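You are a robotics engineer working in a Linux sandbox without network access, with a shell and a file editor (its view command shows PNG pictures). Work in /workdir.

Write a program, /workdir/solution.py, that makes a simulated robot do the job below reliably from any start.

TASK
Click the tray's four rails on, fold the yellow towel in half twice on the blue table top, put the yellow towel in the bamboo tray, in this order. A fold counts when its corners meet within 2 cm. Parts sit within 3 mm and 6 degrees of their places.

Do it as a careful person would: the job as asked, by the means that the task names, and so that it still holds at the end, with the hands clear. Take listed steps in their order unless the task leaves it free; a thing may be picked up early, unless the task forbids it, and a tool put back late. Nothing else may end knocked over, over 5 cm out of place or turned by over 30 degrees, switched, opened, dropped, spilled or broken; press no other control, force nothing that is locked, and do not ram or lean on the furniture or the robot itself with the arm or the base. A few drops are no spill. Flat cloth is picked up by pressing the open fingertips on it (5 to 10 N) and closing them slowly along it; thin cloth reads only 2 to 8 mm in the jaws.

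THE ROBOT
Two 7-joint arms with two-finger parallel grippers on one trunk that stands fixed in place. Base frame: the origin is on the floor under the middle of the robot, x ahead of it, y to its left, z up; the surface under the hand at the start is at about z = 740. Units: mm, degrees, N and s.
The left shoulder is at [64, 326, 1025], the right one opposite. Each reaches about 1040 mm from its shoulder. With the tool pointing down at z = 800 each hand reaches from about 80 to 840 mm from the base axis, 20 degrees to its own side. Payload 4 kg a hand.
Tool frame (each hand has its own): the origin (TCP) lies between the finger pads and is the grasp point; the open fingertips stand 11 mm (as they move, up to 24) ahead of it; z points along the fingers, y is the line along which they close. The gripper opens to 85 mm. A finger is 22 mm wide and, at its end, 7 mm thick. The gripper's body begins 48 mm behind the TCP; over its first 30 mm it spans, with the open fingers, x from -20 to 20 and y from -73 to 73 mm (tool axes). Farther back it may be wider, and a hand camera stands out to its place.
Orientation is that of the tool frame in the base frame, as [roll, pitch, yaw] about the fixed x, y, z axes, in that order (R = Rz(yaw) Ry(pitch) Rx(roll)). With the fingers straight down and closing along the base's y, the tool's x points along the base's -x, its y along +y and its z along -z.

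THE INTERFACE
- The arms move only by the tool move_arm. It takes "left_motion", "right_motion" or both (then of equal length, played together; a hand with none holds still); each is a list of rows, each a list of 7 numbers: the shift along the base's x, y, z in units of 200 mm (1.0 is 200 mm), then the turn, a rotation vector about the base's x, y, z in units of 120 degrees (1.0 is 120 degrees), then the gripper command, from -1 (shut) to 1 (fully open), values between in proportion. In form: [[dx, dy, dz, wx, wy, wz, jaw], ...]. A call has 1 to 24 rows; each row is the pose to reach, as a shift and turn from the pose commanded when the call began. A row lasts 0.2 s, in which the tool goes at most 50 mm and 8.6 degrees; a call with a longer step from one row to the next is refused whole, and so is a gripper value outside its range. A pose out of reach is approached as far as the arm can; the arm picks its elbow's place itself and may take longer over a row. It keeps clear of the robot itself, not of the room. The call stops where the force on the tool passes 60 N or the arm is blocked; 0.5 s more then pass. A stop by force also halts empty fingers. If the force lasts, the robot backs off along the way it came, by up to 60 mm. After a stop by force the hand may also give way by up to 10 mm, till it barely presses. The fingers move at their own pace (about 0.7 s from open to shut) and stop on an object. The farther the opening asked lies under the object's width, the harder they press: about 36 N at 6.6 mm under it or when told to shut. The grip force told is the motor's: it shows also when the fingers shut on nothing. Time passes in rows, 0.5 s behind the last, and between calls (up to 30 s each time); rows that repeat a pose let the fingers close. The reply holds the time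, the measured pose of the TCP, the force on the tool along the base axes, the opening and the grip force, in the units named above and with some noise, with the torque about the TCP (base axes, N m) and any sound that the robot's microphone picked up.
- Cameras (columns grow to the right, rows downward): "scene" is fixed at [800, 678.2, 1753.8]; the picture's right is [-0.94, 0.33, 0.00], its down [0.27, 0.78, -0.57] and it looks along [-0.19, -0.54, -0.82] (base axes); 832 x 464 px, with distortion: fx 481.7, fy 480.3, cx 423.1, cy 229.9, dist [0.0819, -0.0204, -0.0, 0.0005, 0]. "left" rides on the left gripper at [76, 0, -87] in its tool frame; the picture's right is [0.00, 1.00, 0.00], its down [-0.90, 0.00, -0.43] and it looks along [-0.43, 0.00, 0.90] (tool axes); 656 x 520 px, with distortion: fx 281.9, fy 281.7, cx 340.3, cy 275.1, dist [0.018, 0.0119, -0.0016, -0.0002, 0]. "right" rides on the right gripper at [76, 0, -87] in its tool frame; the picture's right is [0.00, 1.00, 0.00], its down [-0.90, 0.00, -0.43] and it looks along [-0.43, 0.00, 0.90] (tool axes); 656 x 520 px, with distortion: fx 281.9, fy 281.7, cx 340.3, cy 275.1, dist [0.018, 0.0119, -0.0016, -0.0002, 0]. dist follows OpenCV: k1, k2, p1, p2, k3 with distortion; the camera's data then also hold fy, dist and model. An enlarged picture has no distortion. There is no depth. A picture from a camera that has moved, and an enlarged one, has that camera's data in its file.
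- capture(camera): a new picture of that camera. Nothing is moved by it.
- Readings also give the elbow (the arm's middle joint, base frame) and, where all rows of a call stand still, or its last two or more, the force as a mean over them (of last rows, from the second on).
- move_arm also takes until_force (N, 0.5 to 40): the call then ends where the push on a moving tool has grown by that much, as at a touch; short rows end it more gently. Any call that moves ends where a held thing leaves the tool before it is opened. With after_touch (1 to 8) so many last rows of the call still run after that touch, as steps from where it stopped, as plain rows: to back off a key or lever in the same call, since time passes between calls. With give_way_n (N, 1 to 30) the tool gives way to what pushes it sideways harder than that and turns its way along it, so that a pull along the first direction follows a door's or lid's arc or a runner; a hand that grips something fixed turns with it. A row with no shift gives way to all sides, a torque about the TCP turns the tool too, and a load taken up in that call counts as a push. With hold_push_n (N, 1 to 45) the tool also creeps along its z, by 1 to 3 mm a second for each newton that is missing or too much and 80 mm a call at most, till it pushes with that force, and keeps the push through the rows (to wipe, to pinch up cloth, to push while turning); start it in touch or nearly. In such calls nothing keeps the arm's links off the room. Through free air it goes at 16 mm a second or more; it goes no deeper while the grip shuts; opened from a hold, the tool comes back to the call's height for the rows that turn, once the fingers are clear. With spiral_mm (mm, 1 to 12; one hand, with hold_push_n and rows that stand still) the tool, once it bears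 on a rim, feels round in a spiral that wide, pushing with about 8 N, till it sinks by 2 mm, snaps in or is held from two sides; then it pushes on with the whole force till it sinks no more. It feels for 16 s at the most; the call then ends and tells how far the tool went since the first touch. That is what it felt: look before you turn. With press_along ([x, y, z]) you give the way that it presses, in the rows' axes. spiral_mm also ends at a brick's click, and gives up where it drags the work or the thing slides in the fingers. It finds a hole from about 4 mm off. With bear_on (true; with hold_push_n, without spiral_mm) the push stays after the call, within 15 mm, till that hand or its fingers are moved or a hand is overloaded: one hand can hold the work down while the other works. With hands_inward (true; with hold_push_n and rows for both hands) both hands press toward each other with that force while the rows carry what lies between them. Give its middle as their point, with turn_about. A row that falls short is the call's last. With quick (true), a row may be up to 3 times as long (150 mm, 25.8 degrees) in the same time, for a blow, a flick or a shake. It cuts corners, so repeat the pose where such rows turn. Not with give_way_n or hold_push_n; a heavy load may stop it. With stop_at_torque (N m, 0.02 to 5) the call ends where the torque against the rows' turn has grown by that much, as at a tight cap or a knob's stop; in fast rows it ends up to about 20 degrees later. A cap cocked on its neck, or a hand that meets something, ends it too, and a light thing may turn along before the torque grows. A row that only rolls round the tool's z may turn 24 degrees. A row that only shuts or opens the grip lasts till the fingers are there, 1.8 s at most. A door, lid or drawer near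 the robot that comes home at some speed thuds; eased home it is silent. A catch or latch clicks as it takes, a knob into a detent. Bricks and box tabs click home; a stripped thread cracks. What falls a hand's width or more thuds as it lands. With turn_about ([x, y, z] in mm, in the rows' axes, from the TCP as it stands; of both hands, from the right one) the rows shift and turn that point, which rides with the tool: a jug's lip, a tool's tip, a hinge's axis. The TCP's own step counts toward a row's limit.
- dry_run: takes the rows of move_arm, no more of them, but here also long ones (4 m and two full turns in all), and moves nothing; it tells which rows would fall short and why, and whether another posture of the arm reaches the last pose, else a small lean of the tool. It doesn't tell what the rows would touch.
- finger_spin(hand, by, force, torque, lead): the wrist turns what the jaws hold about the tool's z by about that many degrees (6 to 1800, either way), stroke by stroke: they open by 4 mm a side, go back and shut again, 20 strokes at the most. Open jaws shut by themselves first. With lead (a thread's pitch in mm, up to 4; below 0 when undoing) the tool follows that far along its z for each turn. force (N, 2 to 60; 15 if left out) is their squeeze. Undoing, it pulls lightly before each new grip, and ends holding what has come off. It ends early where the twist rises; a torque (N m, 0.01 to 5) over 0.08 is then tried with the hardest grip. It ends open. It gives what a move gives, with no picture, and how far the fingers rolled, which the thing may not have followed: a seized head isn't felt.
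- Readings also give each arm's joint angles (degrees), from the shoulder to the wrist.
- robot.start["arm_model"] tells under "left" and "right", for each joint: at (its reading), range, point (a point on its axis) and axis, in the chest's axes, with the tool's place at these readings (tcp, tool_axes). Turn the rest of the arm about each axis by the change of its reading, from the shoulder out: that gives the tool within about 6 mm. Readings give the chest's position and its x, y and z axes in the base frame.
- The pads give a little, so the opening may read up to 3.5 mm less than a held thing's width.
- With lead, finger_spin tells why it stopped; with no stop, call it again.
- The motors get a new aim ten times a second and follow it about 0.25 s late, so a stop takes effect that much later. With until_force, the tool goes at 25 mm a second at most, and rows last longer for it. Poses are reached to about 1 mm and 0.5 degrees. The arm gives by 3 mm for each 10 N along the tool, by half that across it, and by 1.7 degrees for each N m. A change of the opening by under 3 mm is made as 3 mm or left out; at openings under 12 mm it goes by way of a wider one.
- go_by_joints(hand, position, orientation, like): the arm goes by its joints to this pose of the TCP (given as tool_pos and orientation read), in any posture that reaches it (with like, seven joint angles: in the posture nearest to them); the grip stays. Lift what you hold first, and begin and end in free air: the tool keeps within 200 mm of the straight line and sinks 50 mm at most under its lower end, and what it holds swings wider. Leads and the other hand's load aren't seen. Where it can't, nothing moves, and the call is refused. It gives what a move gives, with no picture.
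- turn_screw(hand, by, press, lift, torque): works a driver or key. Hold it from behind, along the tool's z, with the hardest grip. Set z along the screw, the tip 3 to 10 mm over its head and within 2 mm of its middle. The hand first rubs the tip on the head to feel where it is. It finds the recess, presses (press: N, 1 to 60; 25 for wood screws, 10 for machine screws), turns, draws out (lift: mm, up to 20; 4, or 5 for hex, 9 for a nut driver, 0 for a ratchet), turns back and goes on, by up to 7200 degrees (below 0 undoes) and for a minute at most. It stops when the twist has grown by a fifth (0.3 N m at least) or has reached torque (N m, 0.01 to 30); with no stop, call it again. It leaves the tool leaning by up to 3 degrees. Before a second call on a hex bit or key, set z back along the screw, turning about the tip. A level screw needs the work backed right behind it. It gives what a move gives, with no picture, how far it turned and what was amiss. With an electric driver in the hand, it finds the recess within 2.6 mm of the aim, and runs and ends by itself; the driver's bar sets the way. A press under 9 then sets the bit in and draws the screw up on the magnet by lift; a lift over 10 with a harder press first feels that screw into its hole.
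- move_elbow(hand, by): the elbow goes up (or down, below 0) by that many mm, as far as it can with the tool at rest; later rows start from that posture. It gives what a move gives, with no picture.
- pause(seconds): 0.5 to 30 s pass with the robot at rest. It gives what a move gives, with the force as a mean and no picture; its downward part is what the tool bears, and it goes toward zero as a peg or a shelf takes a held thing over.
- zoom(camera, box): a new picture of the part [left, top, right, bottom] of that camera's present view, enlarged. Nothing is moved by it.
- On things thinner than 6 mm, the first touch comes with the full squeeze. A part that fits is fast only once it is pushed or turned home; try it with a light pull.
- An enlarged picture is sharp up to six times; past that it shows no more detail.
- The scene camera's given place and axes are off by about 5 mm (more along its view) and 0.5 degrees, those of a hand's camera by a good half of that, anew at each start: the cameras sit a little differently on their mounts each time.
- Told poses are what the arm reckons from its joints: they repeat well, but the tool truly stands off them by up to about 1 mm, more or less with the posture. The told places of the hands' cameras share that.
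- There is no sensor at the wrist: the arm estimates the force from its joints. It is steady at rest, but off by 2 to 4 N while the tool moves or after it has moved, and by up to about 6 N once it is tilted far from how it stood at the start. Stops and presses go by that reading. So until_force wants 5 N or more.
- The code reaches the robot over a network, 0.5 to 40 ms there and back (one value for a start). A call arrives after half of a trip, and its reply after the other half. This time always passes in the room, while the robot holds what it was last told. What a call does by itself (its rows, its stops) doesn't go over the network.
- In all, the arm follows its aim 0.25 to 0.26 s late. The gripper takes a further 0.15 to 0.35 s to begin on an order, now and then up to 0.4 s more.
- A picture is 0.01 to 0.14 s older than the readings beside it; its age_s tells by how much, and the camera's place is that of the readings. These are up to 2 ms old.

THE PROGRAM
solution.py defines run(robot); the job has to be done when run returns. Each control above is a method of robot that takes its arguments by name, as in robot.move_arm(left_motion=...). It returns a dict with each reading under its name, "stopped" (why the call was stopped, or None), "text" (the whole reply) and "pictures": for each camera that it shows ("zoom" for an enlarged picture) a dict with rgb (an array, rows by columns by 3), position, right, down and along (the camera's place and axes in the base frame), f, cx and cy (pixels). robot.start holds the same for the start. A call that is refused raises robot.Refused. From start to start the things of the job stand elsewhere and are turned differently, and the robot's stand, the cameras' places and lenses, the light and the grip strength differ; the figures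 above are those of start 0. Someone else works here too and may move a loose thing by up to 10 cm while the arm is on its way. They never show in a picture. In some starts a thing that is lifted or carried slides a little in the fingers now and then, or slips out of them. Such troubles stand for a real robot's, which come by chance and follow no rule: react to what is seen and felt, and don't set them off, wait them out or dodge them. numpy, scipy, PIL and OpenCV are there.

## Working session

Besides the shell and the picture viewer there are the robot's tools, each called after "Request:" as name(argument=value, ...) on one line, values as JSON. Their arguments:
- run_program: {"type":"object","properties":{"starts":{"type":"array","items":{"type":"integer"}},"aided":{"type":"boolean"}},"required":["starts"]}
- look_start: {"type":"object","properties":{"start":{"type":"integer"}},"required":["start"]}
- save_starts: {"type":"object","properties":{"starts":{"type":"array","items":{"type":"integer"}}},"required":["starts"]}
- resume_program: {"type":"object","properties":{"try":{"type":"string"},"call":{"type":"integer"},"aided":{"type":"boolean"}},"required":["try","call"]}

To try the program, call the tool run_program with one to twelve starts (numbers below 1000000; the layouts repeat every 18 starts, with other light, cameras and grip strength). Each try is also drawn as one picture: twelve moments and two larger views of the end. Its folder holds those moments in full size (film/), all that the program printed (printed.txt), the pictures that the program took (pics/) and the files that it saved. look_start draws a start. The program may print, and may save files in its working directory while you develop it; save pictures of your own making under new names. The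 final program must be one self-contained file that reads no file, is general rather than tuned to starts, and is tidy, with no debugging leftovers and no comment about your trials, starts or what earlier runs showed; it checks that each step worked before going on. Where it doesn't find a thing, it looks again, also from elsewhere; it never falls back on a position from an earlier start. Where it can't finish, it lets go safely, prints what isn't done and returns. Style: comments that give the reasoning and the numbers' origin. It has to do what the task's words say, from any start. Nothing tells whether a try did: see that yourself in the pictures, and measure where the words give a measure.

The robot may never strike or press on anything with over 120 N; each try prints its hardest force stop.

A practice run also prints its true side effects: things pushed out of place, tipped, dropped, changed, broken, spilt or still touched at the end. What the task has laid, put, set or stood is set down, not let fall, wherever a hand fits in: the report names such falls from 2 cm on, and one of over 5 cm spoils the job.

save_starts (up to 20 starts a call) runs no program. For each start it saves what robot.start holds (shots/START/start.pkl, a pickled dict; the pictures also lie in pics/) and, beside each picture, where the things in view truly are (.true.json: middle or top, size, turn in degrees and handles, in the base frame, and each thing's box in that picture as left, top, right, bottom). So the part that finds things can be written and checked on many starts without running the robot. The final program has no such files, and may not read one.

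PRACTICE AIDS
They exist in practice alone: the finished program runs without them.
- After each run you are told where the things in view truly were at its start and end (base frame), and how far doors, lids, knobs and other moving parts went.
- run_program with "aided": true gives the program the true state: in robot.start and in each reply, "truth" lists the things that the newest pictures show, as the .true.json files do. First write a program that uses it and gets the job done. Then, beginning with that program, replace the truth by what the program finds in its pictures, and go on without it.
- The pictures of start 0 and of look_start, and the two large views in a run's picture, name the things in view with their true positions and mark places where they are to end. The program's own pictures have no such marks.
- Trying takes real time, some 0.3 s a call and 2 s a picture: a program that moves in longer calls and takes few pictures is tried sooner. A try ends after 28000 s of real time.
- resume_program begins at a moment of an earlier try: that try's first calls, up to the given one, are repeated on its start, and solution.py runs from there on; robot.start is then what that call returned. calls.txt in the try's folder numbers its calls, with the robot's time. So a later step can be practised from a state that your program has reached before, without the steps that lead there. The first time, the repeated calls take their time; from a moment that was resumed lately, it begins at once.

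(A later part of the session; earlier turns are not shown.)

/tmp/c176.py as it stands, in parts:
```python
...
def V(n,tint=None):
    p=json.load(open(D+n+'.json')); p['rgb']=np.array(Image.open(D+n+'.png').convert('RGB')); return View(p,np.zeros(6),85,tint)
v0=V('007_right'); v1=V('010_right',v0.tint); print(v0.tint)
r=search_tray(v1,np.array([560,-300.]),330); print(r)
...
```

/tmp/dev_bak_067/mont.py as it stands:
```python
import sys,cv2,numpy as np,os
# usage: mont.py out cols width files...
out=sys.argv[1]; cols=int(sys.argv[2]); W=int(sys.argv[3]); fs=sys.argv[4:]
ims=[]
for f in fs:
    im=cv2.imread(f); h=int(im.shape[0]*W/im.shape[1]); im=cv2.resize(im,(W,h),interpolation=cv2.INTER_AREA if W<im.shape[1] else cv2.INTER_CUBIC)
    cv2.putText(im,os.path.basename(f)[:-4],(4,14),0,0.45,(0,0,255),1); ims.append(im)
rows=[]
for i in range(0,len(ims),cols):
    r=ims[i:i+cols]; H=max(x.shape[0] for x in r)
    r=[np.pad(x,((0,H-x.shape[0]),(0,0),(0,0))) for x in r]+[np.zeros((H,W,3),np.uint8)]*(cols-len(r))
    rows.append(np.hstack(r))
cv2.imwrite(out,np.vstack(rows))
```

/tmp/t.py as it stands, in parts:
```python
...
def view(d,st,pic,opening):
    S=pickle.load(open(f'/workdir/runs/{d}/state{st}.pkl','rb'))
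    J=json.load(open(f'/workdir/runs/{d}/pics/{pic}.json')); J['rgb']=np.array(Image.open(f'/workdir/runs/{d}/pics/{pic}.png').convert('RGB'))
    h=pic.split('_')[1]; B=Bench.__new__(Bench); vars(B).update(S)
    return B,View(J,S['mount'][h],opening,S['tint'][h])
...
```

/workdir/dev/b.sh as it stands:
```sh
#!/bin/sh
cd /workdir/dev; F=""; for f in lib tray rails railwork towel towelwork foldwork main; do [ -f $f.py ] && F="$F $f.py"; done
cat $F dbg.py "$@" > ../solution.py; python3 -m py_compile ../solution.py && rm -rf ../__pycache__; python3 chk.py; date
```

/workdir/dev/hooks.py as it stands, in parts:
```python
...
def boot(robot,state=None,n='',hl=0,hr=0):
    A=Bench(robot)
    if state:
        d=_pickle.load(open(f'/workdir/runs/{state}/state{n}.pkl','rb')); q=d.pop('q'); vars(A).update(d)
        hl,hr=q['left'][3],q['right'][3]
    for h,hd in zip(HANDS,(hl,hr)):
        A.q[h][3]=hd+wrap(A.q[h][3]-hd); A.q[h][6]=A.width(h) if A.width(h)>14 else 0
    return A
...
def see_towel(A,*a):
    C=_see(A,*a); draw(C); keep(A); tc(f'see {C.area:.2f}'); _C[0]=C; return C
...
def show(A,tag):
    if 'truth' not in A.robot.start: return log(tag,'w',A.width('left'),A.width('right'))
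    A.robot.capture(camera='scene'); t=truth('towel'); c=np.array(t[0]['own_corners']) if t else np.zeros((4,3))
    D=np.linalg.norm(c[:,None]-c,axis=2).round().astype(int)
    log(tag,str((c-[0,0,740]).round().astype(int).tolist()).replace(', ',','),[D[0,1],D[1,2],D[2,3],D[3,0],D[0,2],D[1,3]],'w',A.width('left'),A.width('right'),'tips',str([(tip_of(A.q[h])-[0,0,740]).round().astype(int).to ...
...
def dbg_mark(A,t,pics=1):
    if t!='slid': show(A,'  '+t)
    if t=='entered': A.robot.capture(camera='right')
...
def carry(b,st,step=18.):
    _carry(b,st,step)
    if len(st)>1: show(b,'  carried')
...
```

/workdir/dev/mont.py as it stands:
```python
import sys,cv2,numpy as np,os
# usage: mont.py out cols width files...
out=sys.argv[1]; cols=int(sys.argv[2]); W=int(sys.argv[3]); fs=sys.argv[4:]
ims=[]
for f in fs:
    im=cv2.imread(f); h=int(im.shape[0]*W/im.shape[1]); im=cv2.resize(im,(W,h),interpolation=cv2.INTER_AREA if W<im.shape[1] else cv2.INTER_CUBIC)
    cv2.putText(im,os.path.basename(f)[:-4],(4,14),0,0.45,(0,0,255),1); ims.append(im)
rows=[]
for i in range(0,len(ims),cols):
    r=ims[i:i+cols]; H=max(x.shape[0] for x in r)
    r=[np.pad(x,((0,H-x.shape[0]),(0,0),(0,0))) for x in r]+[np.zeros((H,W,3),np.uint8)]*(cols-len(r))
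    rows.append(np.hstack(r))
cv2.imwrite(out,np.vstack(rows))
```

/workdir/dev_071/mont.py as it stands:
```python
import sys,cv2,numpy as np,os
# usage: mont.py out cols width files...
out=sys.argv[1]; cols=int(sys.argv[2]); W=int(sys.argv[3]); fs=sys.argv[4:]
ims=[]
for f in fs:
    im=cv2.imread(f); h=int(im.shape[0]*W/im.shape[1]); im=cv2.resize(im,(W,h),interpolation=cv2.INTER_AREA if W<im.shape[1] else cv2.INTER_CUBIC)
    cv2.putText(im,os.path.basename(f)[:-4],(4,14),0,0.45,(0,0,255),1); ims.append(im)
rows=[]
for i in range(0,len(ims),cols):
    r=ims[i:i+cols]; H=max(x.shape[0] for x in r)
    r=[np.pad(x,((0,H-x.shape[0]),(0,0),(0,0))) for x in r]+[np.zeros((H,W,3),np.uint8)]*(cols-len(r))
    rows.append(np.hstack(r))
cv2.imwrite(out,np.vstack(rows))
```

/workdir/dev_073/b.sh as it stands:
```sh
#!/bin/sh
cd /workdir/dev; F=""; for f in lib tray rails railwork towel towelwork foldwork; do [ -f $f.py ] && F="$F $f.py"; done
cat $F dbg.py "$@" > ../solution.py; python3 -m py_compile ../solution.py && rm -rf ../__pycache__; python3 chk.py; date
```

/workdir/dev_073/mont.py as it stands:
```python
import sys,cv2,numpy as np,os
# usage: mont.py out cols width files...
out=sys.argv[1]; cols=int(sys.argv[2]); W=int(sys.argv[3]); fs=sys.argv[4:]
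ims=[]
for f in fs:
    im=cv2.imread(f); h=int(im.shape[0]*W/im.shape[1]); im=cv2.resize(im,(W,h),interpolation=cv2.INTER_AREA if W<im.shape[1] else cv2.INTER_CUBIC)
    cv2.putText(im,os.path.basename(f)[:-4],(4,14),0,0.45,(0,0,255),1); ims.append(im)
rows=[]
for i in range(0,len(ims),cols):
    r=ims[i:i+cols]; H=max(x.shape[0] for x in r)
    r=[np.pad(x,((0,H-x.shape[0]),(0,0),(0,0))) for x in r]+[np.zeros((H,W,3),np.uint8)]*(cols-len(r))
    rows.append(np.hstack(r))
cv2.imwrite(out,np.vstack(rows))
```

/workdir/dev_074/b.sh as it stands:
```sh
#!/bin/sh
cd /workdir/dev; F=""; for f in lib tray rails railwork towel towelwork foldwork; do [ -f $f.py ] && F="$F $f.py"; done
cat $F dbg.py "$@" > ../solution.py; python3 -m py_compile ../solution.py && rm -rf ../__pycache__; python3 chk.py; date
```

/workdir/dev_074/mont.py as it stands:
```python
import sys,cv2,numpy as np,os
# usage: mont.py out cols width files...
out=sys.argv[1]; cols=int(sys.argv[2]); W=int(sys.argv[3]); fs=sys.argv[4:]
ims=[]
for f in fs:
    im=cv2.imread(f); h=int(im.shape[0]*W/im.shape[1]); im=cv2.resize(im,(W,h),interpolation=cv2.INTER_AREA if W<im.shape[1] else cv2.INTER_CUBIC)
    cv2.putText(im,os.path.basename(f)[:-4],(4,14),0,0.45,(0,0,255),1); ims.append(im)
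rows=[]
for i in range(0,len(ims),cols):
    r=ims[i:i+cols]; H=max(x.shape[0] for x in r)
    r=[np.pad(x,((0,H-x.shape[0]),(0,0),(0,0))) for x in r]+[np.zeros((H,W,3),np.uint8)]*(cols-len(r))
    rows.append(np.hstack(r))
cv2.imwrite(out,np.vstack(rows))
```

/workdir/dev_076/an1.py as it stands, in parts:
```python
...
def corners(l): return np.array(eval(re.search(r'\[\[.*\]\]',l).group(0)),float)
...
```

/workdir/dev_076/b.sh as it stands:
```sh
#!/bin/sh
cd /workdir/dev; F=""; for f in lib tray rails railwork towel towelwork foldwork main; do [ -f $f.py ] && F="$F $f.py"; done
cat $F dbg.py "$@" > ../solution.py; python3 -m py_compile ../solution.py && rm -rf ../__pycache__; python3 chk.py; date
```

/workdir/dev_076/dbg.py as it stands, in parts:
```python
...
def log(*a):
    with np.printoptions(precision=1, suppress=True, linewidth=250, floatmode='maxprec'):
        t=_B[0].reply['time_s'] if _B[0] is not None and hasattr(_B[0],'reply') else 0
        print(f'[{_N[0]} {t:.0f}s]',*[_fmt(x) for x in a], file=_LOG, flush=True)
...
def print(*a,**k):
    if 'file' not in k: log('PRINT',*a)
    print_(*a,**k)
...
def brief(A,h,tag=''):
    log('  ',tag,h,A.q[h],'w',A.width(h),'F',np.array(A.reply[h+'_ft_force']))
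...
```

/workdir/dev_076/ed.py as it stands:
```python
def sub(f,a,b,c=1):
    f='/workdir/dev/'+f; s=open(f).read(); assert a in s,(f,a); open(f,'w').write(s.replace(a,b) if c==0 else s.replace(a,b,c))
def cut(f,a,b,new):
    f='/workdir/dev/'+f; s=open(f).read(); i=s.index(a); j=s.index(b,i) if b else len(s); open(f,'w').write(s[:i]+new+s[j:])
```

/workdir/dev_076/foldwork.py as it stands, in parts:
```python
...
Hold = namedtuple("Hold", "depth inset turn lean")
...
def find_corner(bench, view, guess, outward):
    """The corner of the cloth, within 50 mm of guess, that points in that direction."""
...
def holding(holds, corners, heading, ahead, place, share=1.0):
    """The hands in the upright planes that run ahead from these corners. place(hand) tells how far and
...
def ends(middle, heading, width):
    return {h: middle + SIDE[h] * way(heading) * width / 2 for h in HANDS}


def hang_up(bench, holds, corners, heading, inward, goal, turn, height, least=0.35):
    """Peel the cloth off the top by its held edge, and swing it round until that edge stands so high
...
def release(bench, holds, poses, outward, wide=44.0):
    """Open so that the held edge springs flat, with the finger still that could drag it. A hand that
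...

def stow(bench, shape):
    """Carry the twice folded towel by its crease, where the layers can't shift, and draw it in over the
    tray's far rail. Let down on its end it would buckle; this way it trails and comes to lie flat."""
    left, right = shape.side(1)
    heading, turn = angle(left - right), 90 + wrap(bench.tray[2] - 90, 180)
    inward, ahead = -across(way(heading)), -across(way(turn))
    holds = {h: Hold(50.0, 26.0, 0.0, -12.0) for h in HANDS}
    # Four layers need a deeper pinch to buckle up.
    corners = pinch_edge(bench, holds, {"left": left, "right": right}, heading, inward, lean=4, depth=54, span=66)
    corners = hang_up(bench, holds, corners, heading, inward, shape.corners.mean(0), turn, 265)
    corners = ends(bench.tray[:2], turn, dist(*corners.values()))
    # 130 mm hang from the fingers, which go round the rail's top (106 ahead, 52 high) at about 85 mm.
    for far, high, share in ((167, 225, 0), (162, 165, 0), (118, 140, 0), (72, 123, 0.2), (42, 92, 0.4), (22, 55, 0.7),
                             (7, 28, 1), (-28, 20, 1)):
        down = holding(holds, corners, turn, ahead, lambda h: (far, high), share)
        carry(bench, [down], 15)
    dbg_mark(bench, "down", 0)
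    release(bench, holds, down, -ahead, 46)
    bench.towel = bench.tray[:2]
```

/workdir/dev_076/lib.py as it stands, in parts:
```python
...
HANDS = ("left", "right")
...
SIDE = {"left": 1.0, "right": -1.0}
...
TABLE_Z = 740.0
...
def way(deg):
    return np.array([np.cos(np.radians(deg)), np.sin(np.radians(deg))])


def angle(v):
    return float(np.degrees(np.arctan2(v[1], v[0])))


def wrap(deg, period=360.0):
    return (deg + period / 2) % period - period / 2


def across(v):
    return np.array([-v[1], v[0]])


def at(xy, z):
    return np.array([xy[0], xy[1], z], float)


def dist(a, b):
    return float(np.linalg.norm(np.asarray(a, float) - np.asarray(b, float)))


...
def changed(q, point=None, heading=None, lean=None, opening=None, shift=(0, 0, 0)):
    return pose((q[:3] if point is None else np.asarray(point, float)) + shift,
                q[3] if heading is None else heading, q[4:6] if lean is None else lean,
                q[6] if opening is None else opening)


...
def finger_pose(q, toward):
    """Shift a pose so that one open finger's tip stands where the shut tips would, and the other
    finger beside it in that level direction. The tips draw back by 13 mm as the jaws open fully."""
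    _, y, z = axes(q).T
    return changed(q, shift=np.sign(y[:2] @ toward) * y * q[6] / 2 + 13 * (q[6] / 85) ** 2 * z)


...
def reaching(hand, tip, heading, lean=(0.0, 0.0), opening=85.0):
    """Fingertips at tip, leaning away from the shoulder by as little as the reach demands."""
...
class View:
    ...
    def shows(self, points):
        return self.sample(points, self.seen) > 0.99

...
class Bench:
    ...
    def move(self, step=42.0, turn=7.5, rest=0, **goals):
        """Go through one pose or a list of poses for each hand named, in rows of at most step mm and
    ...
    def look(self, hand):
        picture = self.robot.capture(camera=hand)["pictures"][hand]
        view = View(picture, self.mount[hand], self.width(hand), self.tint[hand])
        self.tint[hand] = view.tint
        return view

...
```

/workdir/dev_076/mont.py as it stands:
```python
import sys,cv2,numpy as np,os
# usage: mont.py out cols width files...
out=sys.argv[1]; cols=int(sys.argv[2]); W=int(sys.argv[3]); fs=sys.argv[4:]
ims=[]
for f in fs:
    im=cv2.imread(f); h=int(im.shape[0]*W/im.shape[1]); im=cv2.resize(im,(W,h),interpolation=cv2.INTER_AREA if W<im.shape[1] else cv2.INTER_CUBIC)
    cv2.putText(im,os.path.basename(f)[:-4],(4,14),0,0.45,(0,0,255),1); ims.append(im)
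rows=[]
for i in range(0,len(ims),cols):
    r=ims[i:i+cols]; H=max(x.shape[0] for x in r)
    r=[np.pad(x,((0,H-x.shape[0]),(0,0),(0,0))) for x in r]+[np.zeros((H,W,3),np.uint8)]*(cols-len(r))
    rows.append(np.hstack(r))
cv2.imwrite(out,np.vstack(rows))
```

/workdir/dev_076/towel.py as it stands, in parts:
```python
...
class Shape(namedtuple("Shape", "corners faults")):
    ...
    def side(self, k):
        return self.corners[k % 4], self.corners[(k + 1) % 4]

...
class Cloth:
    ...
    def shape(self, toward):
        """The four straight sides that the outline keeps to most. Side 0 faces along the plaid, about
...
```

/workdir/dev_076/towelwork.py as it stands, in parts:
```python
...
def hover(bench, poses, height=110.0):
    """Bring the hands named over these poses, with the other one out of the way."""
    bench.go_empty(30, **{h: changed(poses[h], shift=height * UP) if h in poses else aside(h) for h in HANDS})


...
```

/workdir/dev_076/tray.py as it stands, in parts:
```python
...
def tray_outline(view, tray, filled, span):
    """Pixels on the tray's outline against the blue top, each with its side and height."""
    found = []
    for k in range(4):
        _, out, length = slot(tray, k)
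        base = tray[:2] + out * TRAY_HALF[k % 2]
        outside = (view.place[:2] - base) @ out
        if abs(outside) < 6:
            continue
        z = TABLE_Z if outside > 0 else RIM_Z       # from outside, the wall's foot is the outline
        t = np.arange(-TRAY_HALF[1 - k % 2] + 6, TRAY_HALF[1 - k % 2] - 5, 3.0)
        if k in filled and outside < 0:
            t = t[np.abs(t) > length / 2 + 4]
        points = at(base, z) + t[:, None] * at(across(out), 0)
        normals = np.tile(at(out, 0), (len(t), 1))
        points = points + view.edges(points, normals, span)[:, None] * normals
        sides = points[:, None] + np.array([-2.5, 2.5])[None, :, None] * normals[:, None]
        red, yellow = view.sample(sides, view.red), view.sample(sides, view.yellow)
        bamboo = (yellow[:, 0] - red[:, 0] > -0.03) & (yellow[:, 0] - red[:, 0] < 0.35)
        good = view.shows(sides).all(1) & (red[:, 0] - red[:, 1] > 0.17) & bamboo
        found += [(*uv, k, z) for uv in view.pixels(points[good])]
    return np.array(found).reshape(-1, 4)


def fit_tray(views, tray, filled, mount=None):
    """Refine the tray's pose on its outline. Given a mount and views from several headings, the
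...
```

```bash
cd /workdir/dev; cp -r ../dev /workdir/dev_077 2>/dev/null; python3 - <<'E'
exec(open('/workdir/dev/ed.py').read())
sub('tray.py',"good = view.shows(sides).all(1) & (red[:, 0] - red[:, 1] > 0.17) & bamboo","good = view.shows(sides).all(1) & bamboo & (red[:, 1] < np.minimum(red[:, 0] - 0.17, 0.2))")
E
cat > /tmp/c176b.py <<'E'
exec(open('/tmp/c176.py').read().split("vs=[")[0])
for names in (('017_right','021_right','024_right'),('031_right','035_right','038_right')):
  print(fit_tray([V(n,v0.tint) for n in names],t,set(),np.zeros(6)))
E
python3 /tmp/c176b.py
cat > r3.py <<'E'
OPT=dict(l0=4,l1=16,depth=54,span=66,force=12)
def pinch2(bench, holds, corners, heading, inward, l0,l1,depth,span,force):
    def astride(corners,lean,w,z=8):
        tips = {h: corners[h] + depth * inward - SIDE[h] * holds[h].inset * way(heading) for h in holds}
        return {h: finger_pose(reaching(h, at(tips[h], TABLE_Z + z), heading + holds[h].turn, lean * inward, w), -inward) for h in holds}
    hover(bench, astride(corners,l0,span), 70)
    seen = {h: find_corner(bench, bench.look(h), corners[h], SIDE[h] * way(heading) - inward) for h in holds}
    a=astride(seen,l0,span); bench.move(**a)
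    bench.move(**{h: bench.q[h] for h in holds}, rest=6, hold_push_n=force)
    q0={h:bench.q[h].copy() for h in holds}
    def path(h):
        out=[]
        for w in np.linspace(span-4,0,11):
            f=(1/(max(w,8)+7)-1/(span+7))/(1/15-1/(span+7)) if l1>l0 else 1-w/span
            q=astride(seen,l0+(l1-l0)*f,w)[h]; q[:3]+=q0[h][:3]-a[h][:3]
            q[2]-=13*((w/85)**2-(span/85)**2)*-1*0
            out.append(q)
        return out
    P={h:path(h) for h in holds}
    bench.move(**{h:P[h][:7] for h in holds}, rest=0, hold_push_n=force); brief(bench,'right','mid'); bench.robot.capture(camera='right')
    bench.move(**{h:[changed(q,shift=(0,0,bench.q[h][2]-P[h][6][2])) for q in P[h][7:]] for h in holds}, rest=2, hold_push_n=force); brief(bench,'right','end')
    show(bench,'  pinched'); bench.robot.capture(camera='right')
    return seen
def run(robot):
    A=boot(robot,'077_start190',369)
    try:
        global pinch_edge
        pinch_edge=lambda b,h,c,hd,i,**k: pinch2(b,h,c,hd,i,**OPT)
        C=see_towel(A,300); show(A,'  start'); stow(A,C.shape(80)); C=see_towel(A,300)
    except Exception as e:
        log('FAILED',_tb.format_exc()[-500:])
E
cat > an8.py <<'E'
import re,sys,glob,json,numpy as np
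C=lambda l:np.array(json.loads(re.search(r'\[\[.*?\]\]',l).group(0)),float)
fr=lambda a:np.array([[np.cos(np.radians(a)),np.sin(np.radians(a)),0],[-np.sin(np.radians(a)),np.cos(np.radians(a)),0],[0,0,1]])
S=lambda v:'('+' '.join('%3d'%x for x in np.round(v))+')'
d=sorted(glob.glob('/workdir/runs/*'))[-1] if len(sys.argv)<2 else glob.glob(f'/workdir/runs/{sys.argv[1]}*')[0]; print(d); a=65
for l in open(d+'/log.txt'):
    if '[[' in l and ('tips' in l or ' see ' in l):
        tag=l.split(']')[1].split('[')[0].strip()
        if tag=='carried': a=90
        c=C(l)[[1,0,2,3]]; r=(c-c[2])@fr(a).T
        print('  %-9s MAX %2d P2t %s P1b %s P1t %s'%(tag,np.linalg.norm(c[:,None]-c,axis=2).max(),S(r[3]),S(r[0]),S(r[1])),S(c[2]), l.split(' w ')[1].strip() if 'tips' in l else '')
    else: print(l.rstrip()[:200])
E
./b.sh hooks.py r3.py
```

```text
[-0.19 -0.16]
[ 525.58 -334.84  108.  ]
[ 526.38 -339.45  107.57]
(array([ 528.81, -337.58,  107.55]), array([-1.91, -2.3 , -3.51,  0.05,  0.03,  0.  ]))
(array([ 528.75, -337.44,  107.53]), array([-1.92, -2.33, -3.43,  0.06,  0.03,  0.  ]))
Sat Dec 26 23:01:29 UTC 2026
```

Request:
resume_program(try="077_start190", call=369, aided=true)

```text
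start 190: the program ran to its end; ended at 551 s after 35 calls; force stops 0; side effects: none; picture: runs/079_start190/film.png
truly, at the start (base frame, mm): bamboo tray middle [428.0, -419.0, 758.0], turned 112.0 degrees; long tray rail middle [351.0, 402.0, 747.0], turned 72.0 degrees; long tray rail middle [606.0, 278.0, 747.0], turned -16.0 degrees; short tray rail middle [321.0, 299.0, 753.0], turned 19.0 degrees; short tray rail middle [368.0, 159.0, 747.0], turned -171.0 degrees; yellow towel middle [517.0, 4.0, 760.0], its own corners [[454.0, 113.0, 741.0], [449.0, -36.0, 741.0], [605.0, -86.0, 741.0], [612.0, 114.0, 741.0]], 23% lying open; blue table top top [520.0, -15.0, 740.0], turned 90.0 degrees; bamboo tray top [428.0, -419.0, 748.0], turned -68.0 degrees; cutlery holder middle [458.0, 560.0, 784.0], turned -90.0 degrees; cutlery divider middle [361.0, 560.0, 795.0], turned -90.0 degrees; cutlery divider middle [325.0, 560.0, 795.0], turned -90.0 degrees
truly, at the end (base frame, mm): bamboo tray middle [449.0, -294.0, 758.0], turned 178.0 degrees; long tray rail middle [343.0, -291.0, 779.0], turned 178.0 degrees; long tray rail middle [555.0, -298.0, 779.0], turned 178.0 degrees; short tray rail middle [444.0, -437.0, 779.0], turned -2.0 degrees; short tray rail middle [454.0, -152.0, 779.0], turned -2.0 degrees; yellow towel middle [462.0, -301.0, 752.0], its own corners [[517.0, -412.0, 754.0], [530.0, -411.0, 755.0], [530.0, -420.0, 752.0], [532.0, -411.0, 750.0]], 26% lying open; blue table top top [520.0, -15.0, 740.0], turned 90.0 degrees; bamboo tray top [449.0, -294.0, 748.0], turned -2.0 degrees; cutlery holder middle [458.0, 560.0, 784.0], turned -90.0 degrees; glass prong middle [391.0, 645.0, 801.0], turned -90.0 degrees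; glass prong middle [435.0, 645.0, 801.0], turned -90.0 degrees; glass prong middle [479.0, 645.0, 801.0], turned -90.0 degrees; prong packing middle [413.0, 645.0, 753.0], turned -90.0 degrees
```

```bash
cd /workdir/dev; python3 an8.py; ls $(ls -d ../runs/* | tail -1)/pics | grep png
```

```text
/workdir/runs/079_start190
  see 0.27  MAX 14 P2t ( -1  14  -2) P1b ( -2   5   3) P1t ( -5  10   3) (531 -75 743) 
  start     MAX 14 P2t ( -1  14  -2) P1b ( -2   5   3) P1t ( -5  10   3) (531 -75   3) 85.1 85.1 tips [[400,400,256],[468,59,187]] top 25
[11 521s]    mid right [427.6   5.1 765.6  59.7   7.2  -4.   24.8] w 22.8 F [-5.7  2.  11.4]
[13 522s]    end right [438.8  -2.6 766.9  59.6  14.3  -8.    0. ] w 4.60 F [-2.   2.5 11.6]
  pinched   MAX 19 P2t (  1  14  -2) P1b (  1   6   4) P1t (  0  19   3) (535 -94   3) 11.0 4.60 tips [[533,141,3],[445,-6,4]] top 33
  carried   MAX 37 P2t ( 15   2 -13) P1b ( 10  -6   5) P1t (  5  -5  22) (496 -61  81) 11.0 4.20 tips [[512,146,210],[503,-28,208]] top 238
  down      MAX 16 P2t (  9  -2  -2) P1b (  9   1   3) P1t (  8  14   2) (536 -421  12) 10.3 4.20 tips [[424,-210,20],[417,-382,21]] top 51
  open      MAX 15 P2t (  9  -2  -2) P1b (  9   0   3) P1t (  8  13   2) (530 -420  12) 46.4 46.4 tips [[402,-209,21],[395,-380,20]] top 26
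  off       MAX 15 P2t (  9  -2  -2) P1b (  9   0   3) P1t (  8  13   2) (530 -420  12) 46.4 46.4 tips [[401,-209,101],[395,-380,101]] top 26
  see 0.26  MAX 15 P2t (  9  -2  -2) P1b (  9   0   3) P1t (  8  13   2) (530 -420 752) 
412_right.png
415_right.png
416_scene.png
419_left.png
420_right.png
424_right.png
426_scene.png
427_right.png
429_scene.png
440_scene.png
442_scene.png
444_scene.png
447_right.png
```

```bash
cd /workdir; D=runs/079_start190/pics; python3 dev/mont.py pics/m.png 2 640 $D/420_right.png $D/424_right.png $D/427_right.png $D/447_right.png
```

```text
(no output)
```

View /workdir/pics/m.png

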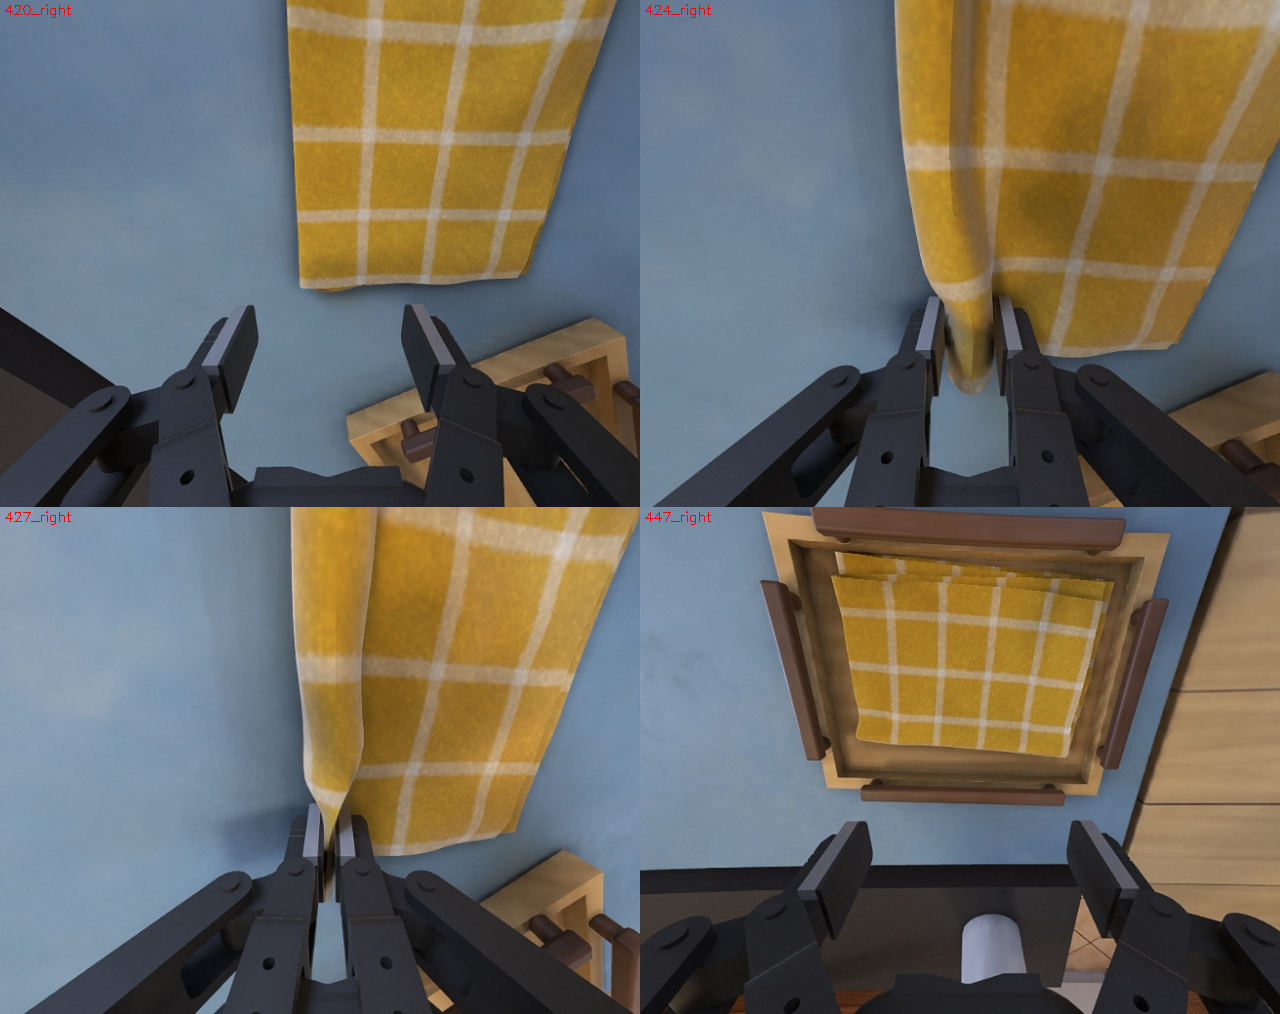

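```bash
cd /workdir/dev; sed -i '1s/.*/OPT=dict(l0=5,l1=16,depth=40,span=52,force=12)/' r3.py; ./b.sh hooks.py r3.py
```

```text
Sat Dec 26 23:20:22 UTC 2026
```

Request:
resume_program(try="077_start190", call=369, aided=true)

```text
start 190: the program ran to its end; ended at 552 s after 35 calls; force stops 0; side effects: none; picture: runs/080_start190/film.png
truly, at the start (base frame, mm): bamboo tray middle [428.0, -419.0, 758.0], turned 112.0 degrees; long tray rail middle [351.0, 402.0, 747.0], turned 72.0 degrees; long tray rail middle [606.0, 278.0, 747.0], turned -16.0 degrees; short tray rail middle [321.0, 299.0, 753.0], turned 19.0 degrees; short tray rail middle [368.0, 159.0, 747.0], turned -171.0 degrees; yellow towel middle [517.0, 4.0, 760.0], its own corners [[454.0, 113.0, 741.0], [449.0, -36.0, 741.0], [605.0, -86.0, 741.0], [612.0, 114.0, 741.0]], 23% lying open; blue table top top [520.0, -15.0, 740.0], turned 90.0 degrees; bamboo tray top [428.0, -419.0, 748.0], turned -68.0 degrees; cutlery holder middle [458.0, 560.0, 784.0], turned -90.0 degrees; cutlery divider middle [361.0, 560.0, 795.0], turned -90.0 degrees; cutlery divider middle [325.0, 560.0, 795.0], turned -90.0 degrees
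truly, at the end (base frame, mm): bamboo tray middle [449.0, -294.0, 758.0], turned 178.0 degrees; long tray rail middle [343.0, -291.0, 779.0], turned 178.0 degrees; long tray rail middle [555.0, -298.0, 779.0], turned 178.0 degrees; short tray rail middle [444.0, -437.0, 779.0], turned -2.0 degrees; short tray rail middle [454.0, -152.0, 779.0], turned -2.0 degrees; yellow towel middle [461.0, -299.0, 752.0], its own corners [[464.0, -402.0, 773.0], [482.0, -408.0, 770.0], [536.0, -414.0, 752.0], [534.0, -411.0, 750.0]], 26% lying open; blue table top top [520.0, -15.0, 740.0], turned 90.0 degrees; bamboo tray top [449.0, -294.0, 748.0], turned -2.0 degrees; cutlery holder middle [458.0, 560.0, 784.0], turned -90.0 degrees; glass prong middle [391.0, 645.0, 801.0], turned -90.0 degrees; glass prong middle [435.0, 645.0, 801.0], turned -90.0 degrees; glass prong middle [479.0, 645.0, 801.0], turned -90.0 degrees; prong packing middle [413.0, 645.0, 753.0], turned -90.0 degrees
```

```bash
cd /workdir/dev; python3 an8.py; sed -i '1s/.*/OPT=dict(l0=5,l1=26,depth=54,span=66,force=12)/' r3.py; ./b.sh hooks.py r3.py
```

```text
/workdir/runs/080_start190
  see 0.27  MAX 14 P2t ( -1  14  -2) P1b ( -2   5   3) P1t ( -5  10   3) (531 -75 743) 
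  start     MAX 14 P2t ( -1  14  -2) P1b ( -2   5   3) P1t ( -5  10   3) (531 -75   3) 85.1 85.1 tips [[400,400,256],[468,59,187]] top 25
[11 520s]    mid right [418.6  11.2 765.5  59.9   8.8  -4.9  19.2] w 17.1 F [-6.1  1.9 11.6]
[13 522s]    end right [424.3   6.9 765.6  60.1  13.7  -7.7   0. ] w 9.10 F [-5.9  3.3  9.9]
  pinched   MAX 15 P2t (  0  13  -2) P1b ( -1   5   3) P1t ( -1  15   3) (532 -88   3) 9.90 9.10 tips [[520,150,3],[430,4,2]] top 25
  carried   MAX 30 P2t (  6  11   1) P1b ( -1  -4   4) P1t (  1  -6  26) (504 -49  65) 4.20 3.40 tips [[513,144,210],[507,-30,208]] top 231
  down      MAX 77 P2t (  2   2  -2) P1b (  3  55  16) P1t ( 10  74  21) (541 -412  12) 4.20 3.40 tips [[423,-209,21],[418,-382,22]] top 44
  open      MAX 75 P2t (  3   2  -2) P1b (  6  54  18) P1t ( 12  72  21) (536 -414  12) 46.4 45.6 tips [[401,-209,19],[394,-381,19]] top 33
  off       MAX 75 P2t (  3   2  -2) P1b (  6  54  18) P1t ( 12  72  21) (536 -414  12) 46.4 45.6 tips [[401,-209,101],[395,-380,101]] top 33
  see 0.26  MAX 75 P2t (  3   2  -2) P1b (  6  54  18) P1t ( 12  72  21) (536 -414 752) 
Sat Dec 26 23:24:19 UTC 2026
```

Request:
resume_program(try="077_start190", call=369, aided=true)

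```text
start 190: the program ran to its end; ended at 519 s after 11 calls; force stops 0; side effects: glass towel is still touched; picture: runs/081_start190/film.png
truly, at the start (base frame, mm): bamboo tray middle [428.0, -419.0, 758.0], turned 112.0 degrees; long tray rail middle [351.0, 402.0, 747.0], turned 72.0 degrees; long tray rail middle [606.0, 278.0, 747.0], turned -16.0 degrees; short tray rail middle [321.0, 299.0, 753.0], turned 19.0 degrees; short tray rail middle [368.0, 159.0, 747.0], turned -171.0 degrees; yellow towel middle [517.0, 4.0, 760.0], its own corners [[454.0, 113.0, 741.0], [449.0, -36.0, 741.0], [605.0, -86.0, 741.0], [612.0, 114.0, 741.0]], 23% lying open; blue table top top [520.0, -15.0, 740.0], turned 90.0 degrees; bamboo tray top [428.0, -419.0, 748.0], turned -68.0 degrees; cutlery holder middle [458.0, 560.0, 784.0], turned -90.0 degrees; cutlery divider middle [361.0, 560.0, 795.0], turned -90.0 degrees; cutlery divider middle [325.0, 560.0, 795.0], turned -90.0 degrees
truly, at the end (base frame, mm): bamboo tray middle [449.0, -294.0, 758.0], turned 178.0 degrees; long tray rail middle [343.0, -291.0, 779.0], turned 178.0 degrees; long tray rail middle [555.0, -298.0, 779.0], turned 178.0 degrees; short tray rail middle [444.0, -437.0, 779.0], turned -2.0 degrees; short tray rail middle [454.0, -152.0, 779.0], turned -2.0 degrees; yellow towel middle [512.0, 54.0, 744.0], its own corners [[506.0, -76.0, 744.0], [518.0, -77.0, 746.0], [523.0, -78.0, 743.0], [511.0, -72.0, 741.0]], 25% lying open; blue table top top [520.0, -15.0, 740.0], turned 90.0 degrees; bamboo tray top [449.0, -294.0, 748.0], turned -2.0 degrees; cutlery holder middle [458.0, 560.0, 784.0], turned -90.0 degrees; divider packing middle [343.0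, 560.0, 752.0], turned -90.0 degrees
```

```bash
cd /workdir/dev; python3 an8.py
```

```text
/workdir/runs/081_start190
  see 0.27  MAX 14 P2t ( -1  14  -2) P1b ( -2   5   3) P1t ( -5  10   3) (531 -75 743) 
  start     MAX 14 P2t ( -1  14  -2) P1b ( -2   5   3) P1t ( -5  10   3) (531 -75   3) 85.1 85.1 tips [[400,400,256],[468,59,187]] top 25
[11 518s]   STOP stopped in row 6 (left hand): the held thing left the tool None
[11 519s] FAILED h,c,hd,i,**OPT)
                                      ~~~~~~^^^^^^^^^^^^^^^^^^
  File "solution.py", line 1903, in pinch2
    bench.move(**{h:P[h][:7] for h in holds}, rest=0, hold_push_n=force); brief(bench,'right','mid'); bench.robot.capture(camera='right')
    ~~~~~~~~~~^^^^^^^^^^^^^^^^^^^^^^^^^^^^^^^^^^^^^^^^^^^^^^^^^^^^^^^^^^
  File "solution.py", line 315, in move
    raise Mishap(reply["stopped"].split(";")[0])
<run_path>.Mishap: stopped in row 6 (left hand): the held thing left the tool
```

```bash
cd /workdir/dev; python3 - <<'E'
s=open('r3.py').read().split('\n',1)[1]
s='OPT=dict(l0=3.5,l1=14,depth=68,span=80,force=12)\n'+s
s=s.replace("def run(robot):",'''def stow(bench, shape):
    left, right = shape.side(1); e=OPT['depth']-54
    heading, turn = angle(left - right), 90 + wrap(bench.tray[2] - 90, 180)
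    inward, ahead = -across(way(heading)), -across(way(turn))
    holds = {h: Hold(50.0+e, 26.0, 0.0, -12.0) for h in HANDS}
    corners = pinch2(bench, holds, {"left": left, "right": right}, heading, inward, **OPT)
    corners = hang_up(bench, holds, corners, heading, inward, shape.corners.mean(0), turn, 265+e)
    corners = ends(bench.tray[:2], turn, dist(*corners.values()))
    for far, high, share in ((167, 225, 0), (162, 165-e, 0), (118, 140-e, 0), (72+e/2, 123-e, 0.2), (42+e, 92-e/2, 0.4), (22+e, 55, 0.7),
                             (7+e, 28, 1), (-28+e, 20, 1)):
        down = holding(holds, corners, turn, ahead, lambda h: (far, high), share)
        carry(bench, [down], 15)
    dbg_mark(bench, "down", 0)
    release(bench, holds, down, -ahead, 46+e)
    bench.towel = bench.tray[:2]
def run(robot):''')
open('r3.py','w').write(s)
E
./b.sh hooks.py r3.py
```

```text
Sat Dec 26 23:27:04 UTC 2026
```

Request:
resume_program(try="077_start190", call=369, aided=true)

```text
start 190: the program ran to its end; ended at 551 s after 35 calls; force stops 0; side effects: none; picture: runs/082_start190/film.png
truly, at the start (base frame, mm): bamboo tray middle [428.0, -419.0, 758.0], turned 112.0 degrees; long tray rail middle [351.0, 402.0, 747.0], turned 72.0 degrees; long tray rail middle [606.0, 278.0, 747.0], turned -16.0 degrees; short tray rail middle [321.0, 299.0, 753.0], turned 19.0 degrees; short tray rail middle [368.0, 159.0, 747.0], turned -171.0 degrees; yellow towel middle [517.0, 4.0, 760.0], its own corners [[454.0, 113.0, 741.0], [449.0, -36.0, 741.0], [605.0, -86.0, 741.0], [612.0, 114.0, 741.0]], 23% lying open; blue table top top [520.0, -15.0, 740.0], turned 90.0 degrees; bamboo tray top [428.0, -419.0, 748.0], turned -68.0 degrees;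 cutlery holder middle [458.0, 560.0, 784.0], turned -90.0 degrees; cutlery divider middle [361.0, 560.0, 795.0], turned -90.0 degrees; cutlery divider middle [325.0, 560.0, 795.0], turned -90.0 degrees
truly, at the end (base frame, mm): bamboo tray middle [449.0, -294.0, 758.0], turned 178.0 degrees; long tray rail middle [343.0, -291.0, 779.0], turned 178.0 degrees; long tray rail middle [555.0, -298.0, 779.0], turned 178.0 degrees; short tray rail middle [444.0, -437.0, 779.0], turned -2.0 degrees; short tray rail middle [454.0, -152.0, 779.0], turned -2.0 degrees; yellow towel middle [455.0, -294.0, 753.0], its own corners [[462.0, -399.0, 770.0], [479.0, -401.0, 767.0], [536.0, -403.0, 752.0], [535.0, -401.0, 750.0]], 25% lying open; blue table top top [520.0, -15.0, 740.0], turned 90.0 degrees; bamboo tray top [449.0, -294.0, 748.0], turned -2.0 degrees; cutlery holder middle [458.0, 560.0, 784.0], turned -90.0 degrees; glass prong middle [391.0, 645.0, 801.0], turned -90.0 degrees; glass prong middle [435.0, 645.0, 801.0], turned -90.0 degrees; glass prong middle [479.0, 645.0, 801.0], turned -90.0 degrees; prong packing middle [413.0, 645.0, 753.0], turned -90.0 degrees
```

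```bash
cd /workdir/dev; python3 an8.py
```

```text
/workdir/runs/082_start190
  see 0.27  MAX 14 P2t ( -1  14  -2) P1b ( -2   5   3) P1t ( -5  10   3) (531 -75 743) 
  start     MAX 14 P2t ( -1  14  -2) P1b ( -2   5   3) P1t ( -5  10   3) (531 -75   3) 85.1 85.1 tips [[400,400,256],[468,59,187]] top 25
[11 520s]    mid right [437.9   0.5 765.1  59.8   5.8  -2.8  30.4] w 29.3 F [-5.   2.8 11. ]
[13 521s]    end right [448.6  -8.3 765.6  59.9  12.2  -7.3   0. ] w 10.3 F [-5.3  3.1  8.9]
  pinched   MAX 19 P2t (  0  13  -2) P1b ( -1   5   4) P1t ( -4  19   1) (538 -86   3) 7.60 10.3 tips [[545,132,3],[454,-11,2]] top 35
  carried   MAX 26 P2t (  5   2  -4) P1b (  1  -7   4) P1t ( -2  -7  20) (502 -48  97) 6.50 9.90 tips [[510,146,209],[506,-29,209]] top 242
  down      MAX 77 P2t (  2   1  -2) P1b (  0  57  15) P1t (  1  75  18) (542 -401  12) 6.50 9.90 tips [[438,-212,21],[432,-382,20]] top 54
  open      MAX 76 P2t (  2   1  -2) P1b (  2  57  15) P1t (  4  74  18) (536 -403  12) 60.0 60.8 tips [[407,-209,18],[402,-380,20]] top 33
  off       MAX 76 P2t (  2   1  -2) P1b (  2  57  15) P1t (  4  74  18) (536 -403  12) 60.0 60.8 tips [[408,-210,100],[401,-380,100]] top 33
  see 0.25  MAX 76 P2t (  2   1  -2) P1b (  2  57  15) P1t (  4  74  18) (536 -403 752) 
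```

```bash
cd /workdir/dev; sed -i '1s/.*/OPT=dict(l0=3,l1=13,depth=58,span=70,force=28)/' r3.py; python3 - <<'E'
s=open('r3.py').read()
s=s.replace("""(72+e/2, 123-e, 0.2), (42+e, 92-e/2, 0.4), (22+e, 55, 0.7),
                             (7+e, 28, 1), (-28+e, 20, 1)):""","""(72, 123-e, 0.2), (40, 95-e, 0.4), (15, 66, 0.7),
                             (-5, 42, 1), (-32+e, 20, 1)):""")
s=s.replace("        carry(bench, [down], 15)\n","        carry(bench, [down], 15)\n        if far in(40,15,-5): show(bench,'  p%d'%far)\n")
open('r3.py','w').write(s)
E
./b.sh hooks.py r3.py
```

```text
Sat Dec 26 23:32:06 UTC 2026
```

Request:
resume_program(try="077_start190", call=369, aided=true)

```text
start 190: the program ran to its end; ended at 553 s after 38 calls; force stops 0; side effects: none; picture: runs/083_start190/film.png
truly, at the start (base frame, mm): bamboo tray middle [428.0, -419.0, 758.0], turned 112.0 degrees; long tray rail middle [351.0, 402.0, 747.0], turned 72.0 degrees; long tray rail middle [606.0, 278.0, 747.0], turned -16.0 degrees; short tray rail middle [321.0, 299.0, 753.0], turned 19.0 degrees; short tray rail middle [368.0, 159.0, 747.0], turned -171.0 degrees; yellow towel middle [517.0, 4.0, 760.0], its own corners [[454.0, 113.0, 741.0], [449.0, -36.0, 741.0], [605.0, -86.0, 741.0], [612.0, 114.0, 741.0]], 23% lying open; blue table top top [520.0, -15.0, 740.0], turned 90.0 degrees; bamboo tray top [428.0, -419.0, 748.0], turned -68.0 degrees; cutlery holder middle [458.0, 560.0, 784.0], turned -90.0 degrees; cutlery divider middle [361.0, 560.0, 795.0], turned -90.0 degrees; cutlery divider middle [325.0, 560.0, 795.0], turned -90.0 degrees
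truly, at the end (base frame, mm): bamboo tray middle [449.0, -294.0, 758.0], turned 178.0 degrees; long tray rail middle [343.0, -291.0, 779.0], turned 178.0 degrees; long tray rail middle [555.0, -298.0, 779.0], turned 178.0 degrees; short tray rail middle [444.0, -437.0, 779.0], turned -2.0 degrees; short tray rail middle [454.0, -152.0, 779.0], turned -2.0 degrees; yellow towel middle [451.0, -300.0, 752.0], its own corners [[509.0, -416.0, 752.0], [523.0, -410.0, 755.0], [523.0, -409.0, 752.0], [523.0, -409.0, 750.0]], 26% lying open; blue table top top [520.0, -15.0, 740.0], turned 90.0 degrees; bamboo tray top [449.0, -294.0, 748.0], turned -2.0 degrees; cutlery holder middle [458.0, 560.0, 784.0], turned -90.0 degrees; glass prong middle [391.0, 645.0, 801.0], turned -90.0 degrees; glass prong middle [435.0, 645.0, 801.0], turned -90.0 degrees; glass prong middle [479.0, 645.0, 801.0], turned -90.0 degrees; prong packing middle [413.0, 645.0, 753.0], turned -90.0 degrees
```

```bash
cd /workdir/dev; python3 an8.py
```

```text
/workdir/runs/083_start190
  see 0.27  MAX 14 P2t ( -1  14  -2) P1b ( -2   5   3) P1t ( -5  10   3) (531 -75 743) 
  start     MAX 14 P2t ( -1  14  -2) P1b ( -2   5   3) P1t ( -5  10   3) (531 -75   3) 85.1 85.1 tips [[400,400,256],[468,59,187]] top 25
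[11 520s]    mid right [429.1   8.3 764.7  59.8   4.9  -2.4  26.4] w 28.5 F [-10.5   5.3  25.2]
[13 523s]    end right [443.7  -3.3 765.2  59.7  11.9  -6.7   0. ] w 8.00 F [-9.2  5.4 24.7]
  pinched   MAX 14 P2t (  0  14  -2) P1b ( -2   6   3) P1t ( -5  12   2) (530 -83   3) 8.00 8.00 tips [[530,143,2],[449,-6,2]] top 34
  carried   MAX 35 P2t (  2   6  -2) P1b ( -2  -4   5) P1t (-10  -5  29) (505 -53  87) 7.20 6.80 tips [[513,143,204],[506,-33,200]] top 236
  p40       MAX 22 P2t ( -1   1  -3) P1b ( -2   0   5) P1t ( -9  15  12) (582 -408  39) 6.80 6.80 tips [[493,-214,90],[486,-383,91]] top 123
  p15       MAX 16 P2t ( -1  -1  -1) P1b ( -2  -1   4) P1t ( -9  13   1) (540 -407  11) 6.80 6.80 tips [[467,-212,66],[462,-383,66]] top 99
  p-5       MAX 17 P2t (  0   0  -2) P1b ( -1   0   3) P1t ( -8  15   0) (539 -407  12) 6.80 6.80 tips [[447,-211,41],[441,-381,42]] top 73
  down      MAX 17 P2t (  0  -1  -2) P1b ( -1   0   3) P1t ( -7  15   0) (525 -408  12) 6.80 6.80 tips [[425,-211,21],[418,-380,21]] top 53
  open      MAX 15 P2t (  0   0  -2) P1b ( -1   0   3) P1t ( -7  14   0) (523 -409  12) 50.2 50.2 tips [[398,-210,20],[393,-380,21]] top 31
  off       MAX 15 P2t (  0   0  -2) P1b ( -1   0   3) P1t ( -7  14   0) (523 -409  12) 50.2 50.2 tips [[399,-210,101],[392,-379,100]] top 31
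  see 0.26  MAX 15 P2t (  0   0  -2) P1b ( -1   0   3) P1t ( -7  14   0) (523 -409 752) 
```

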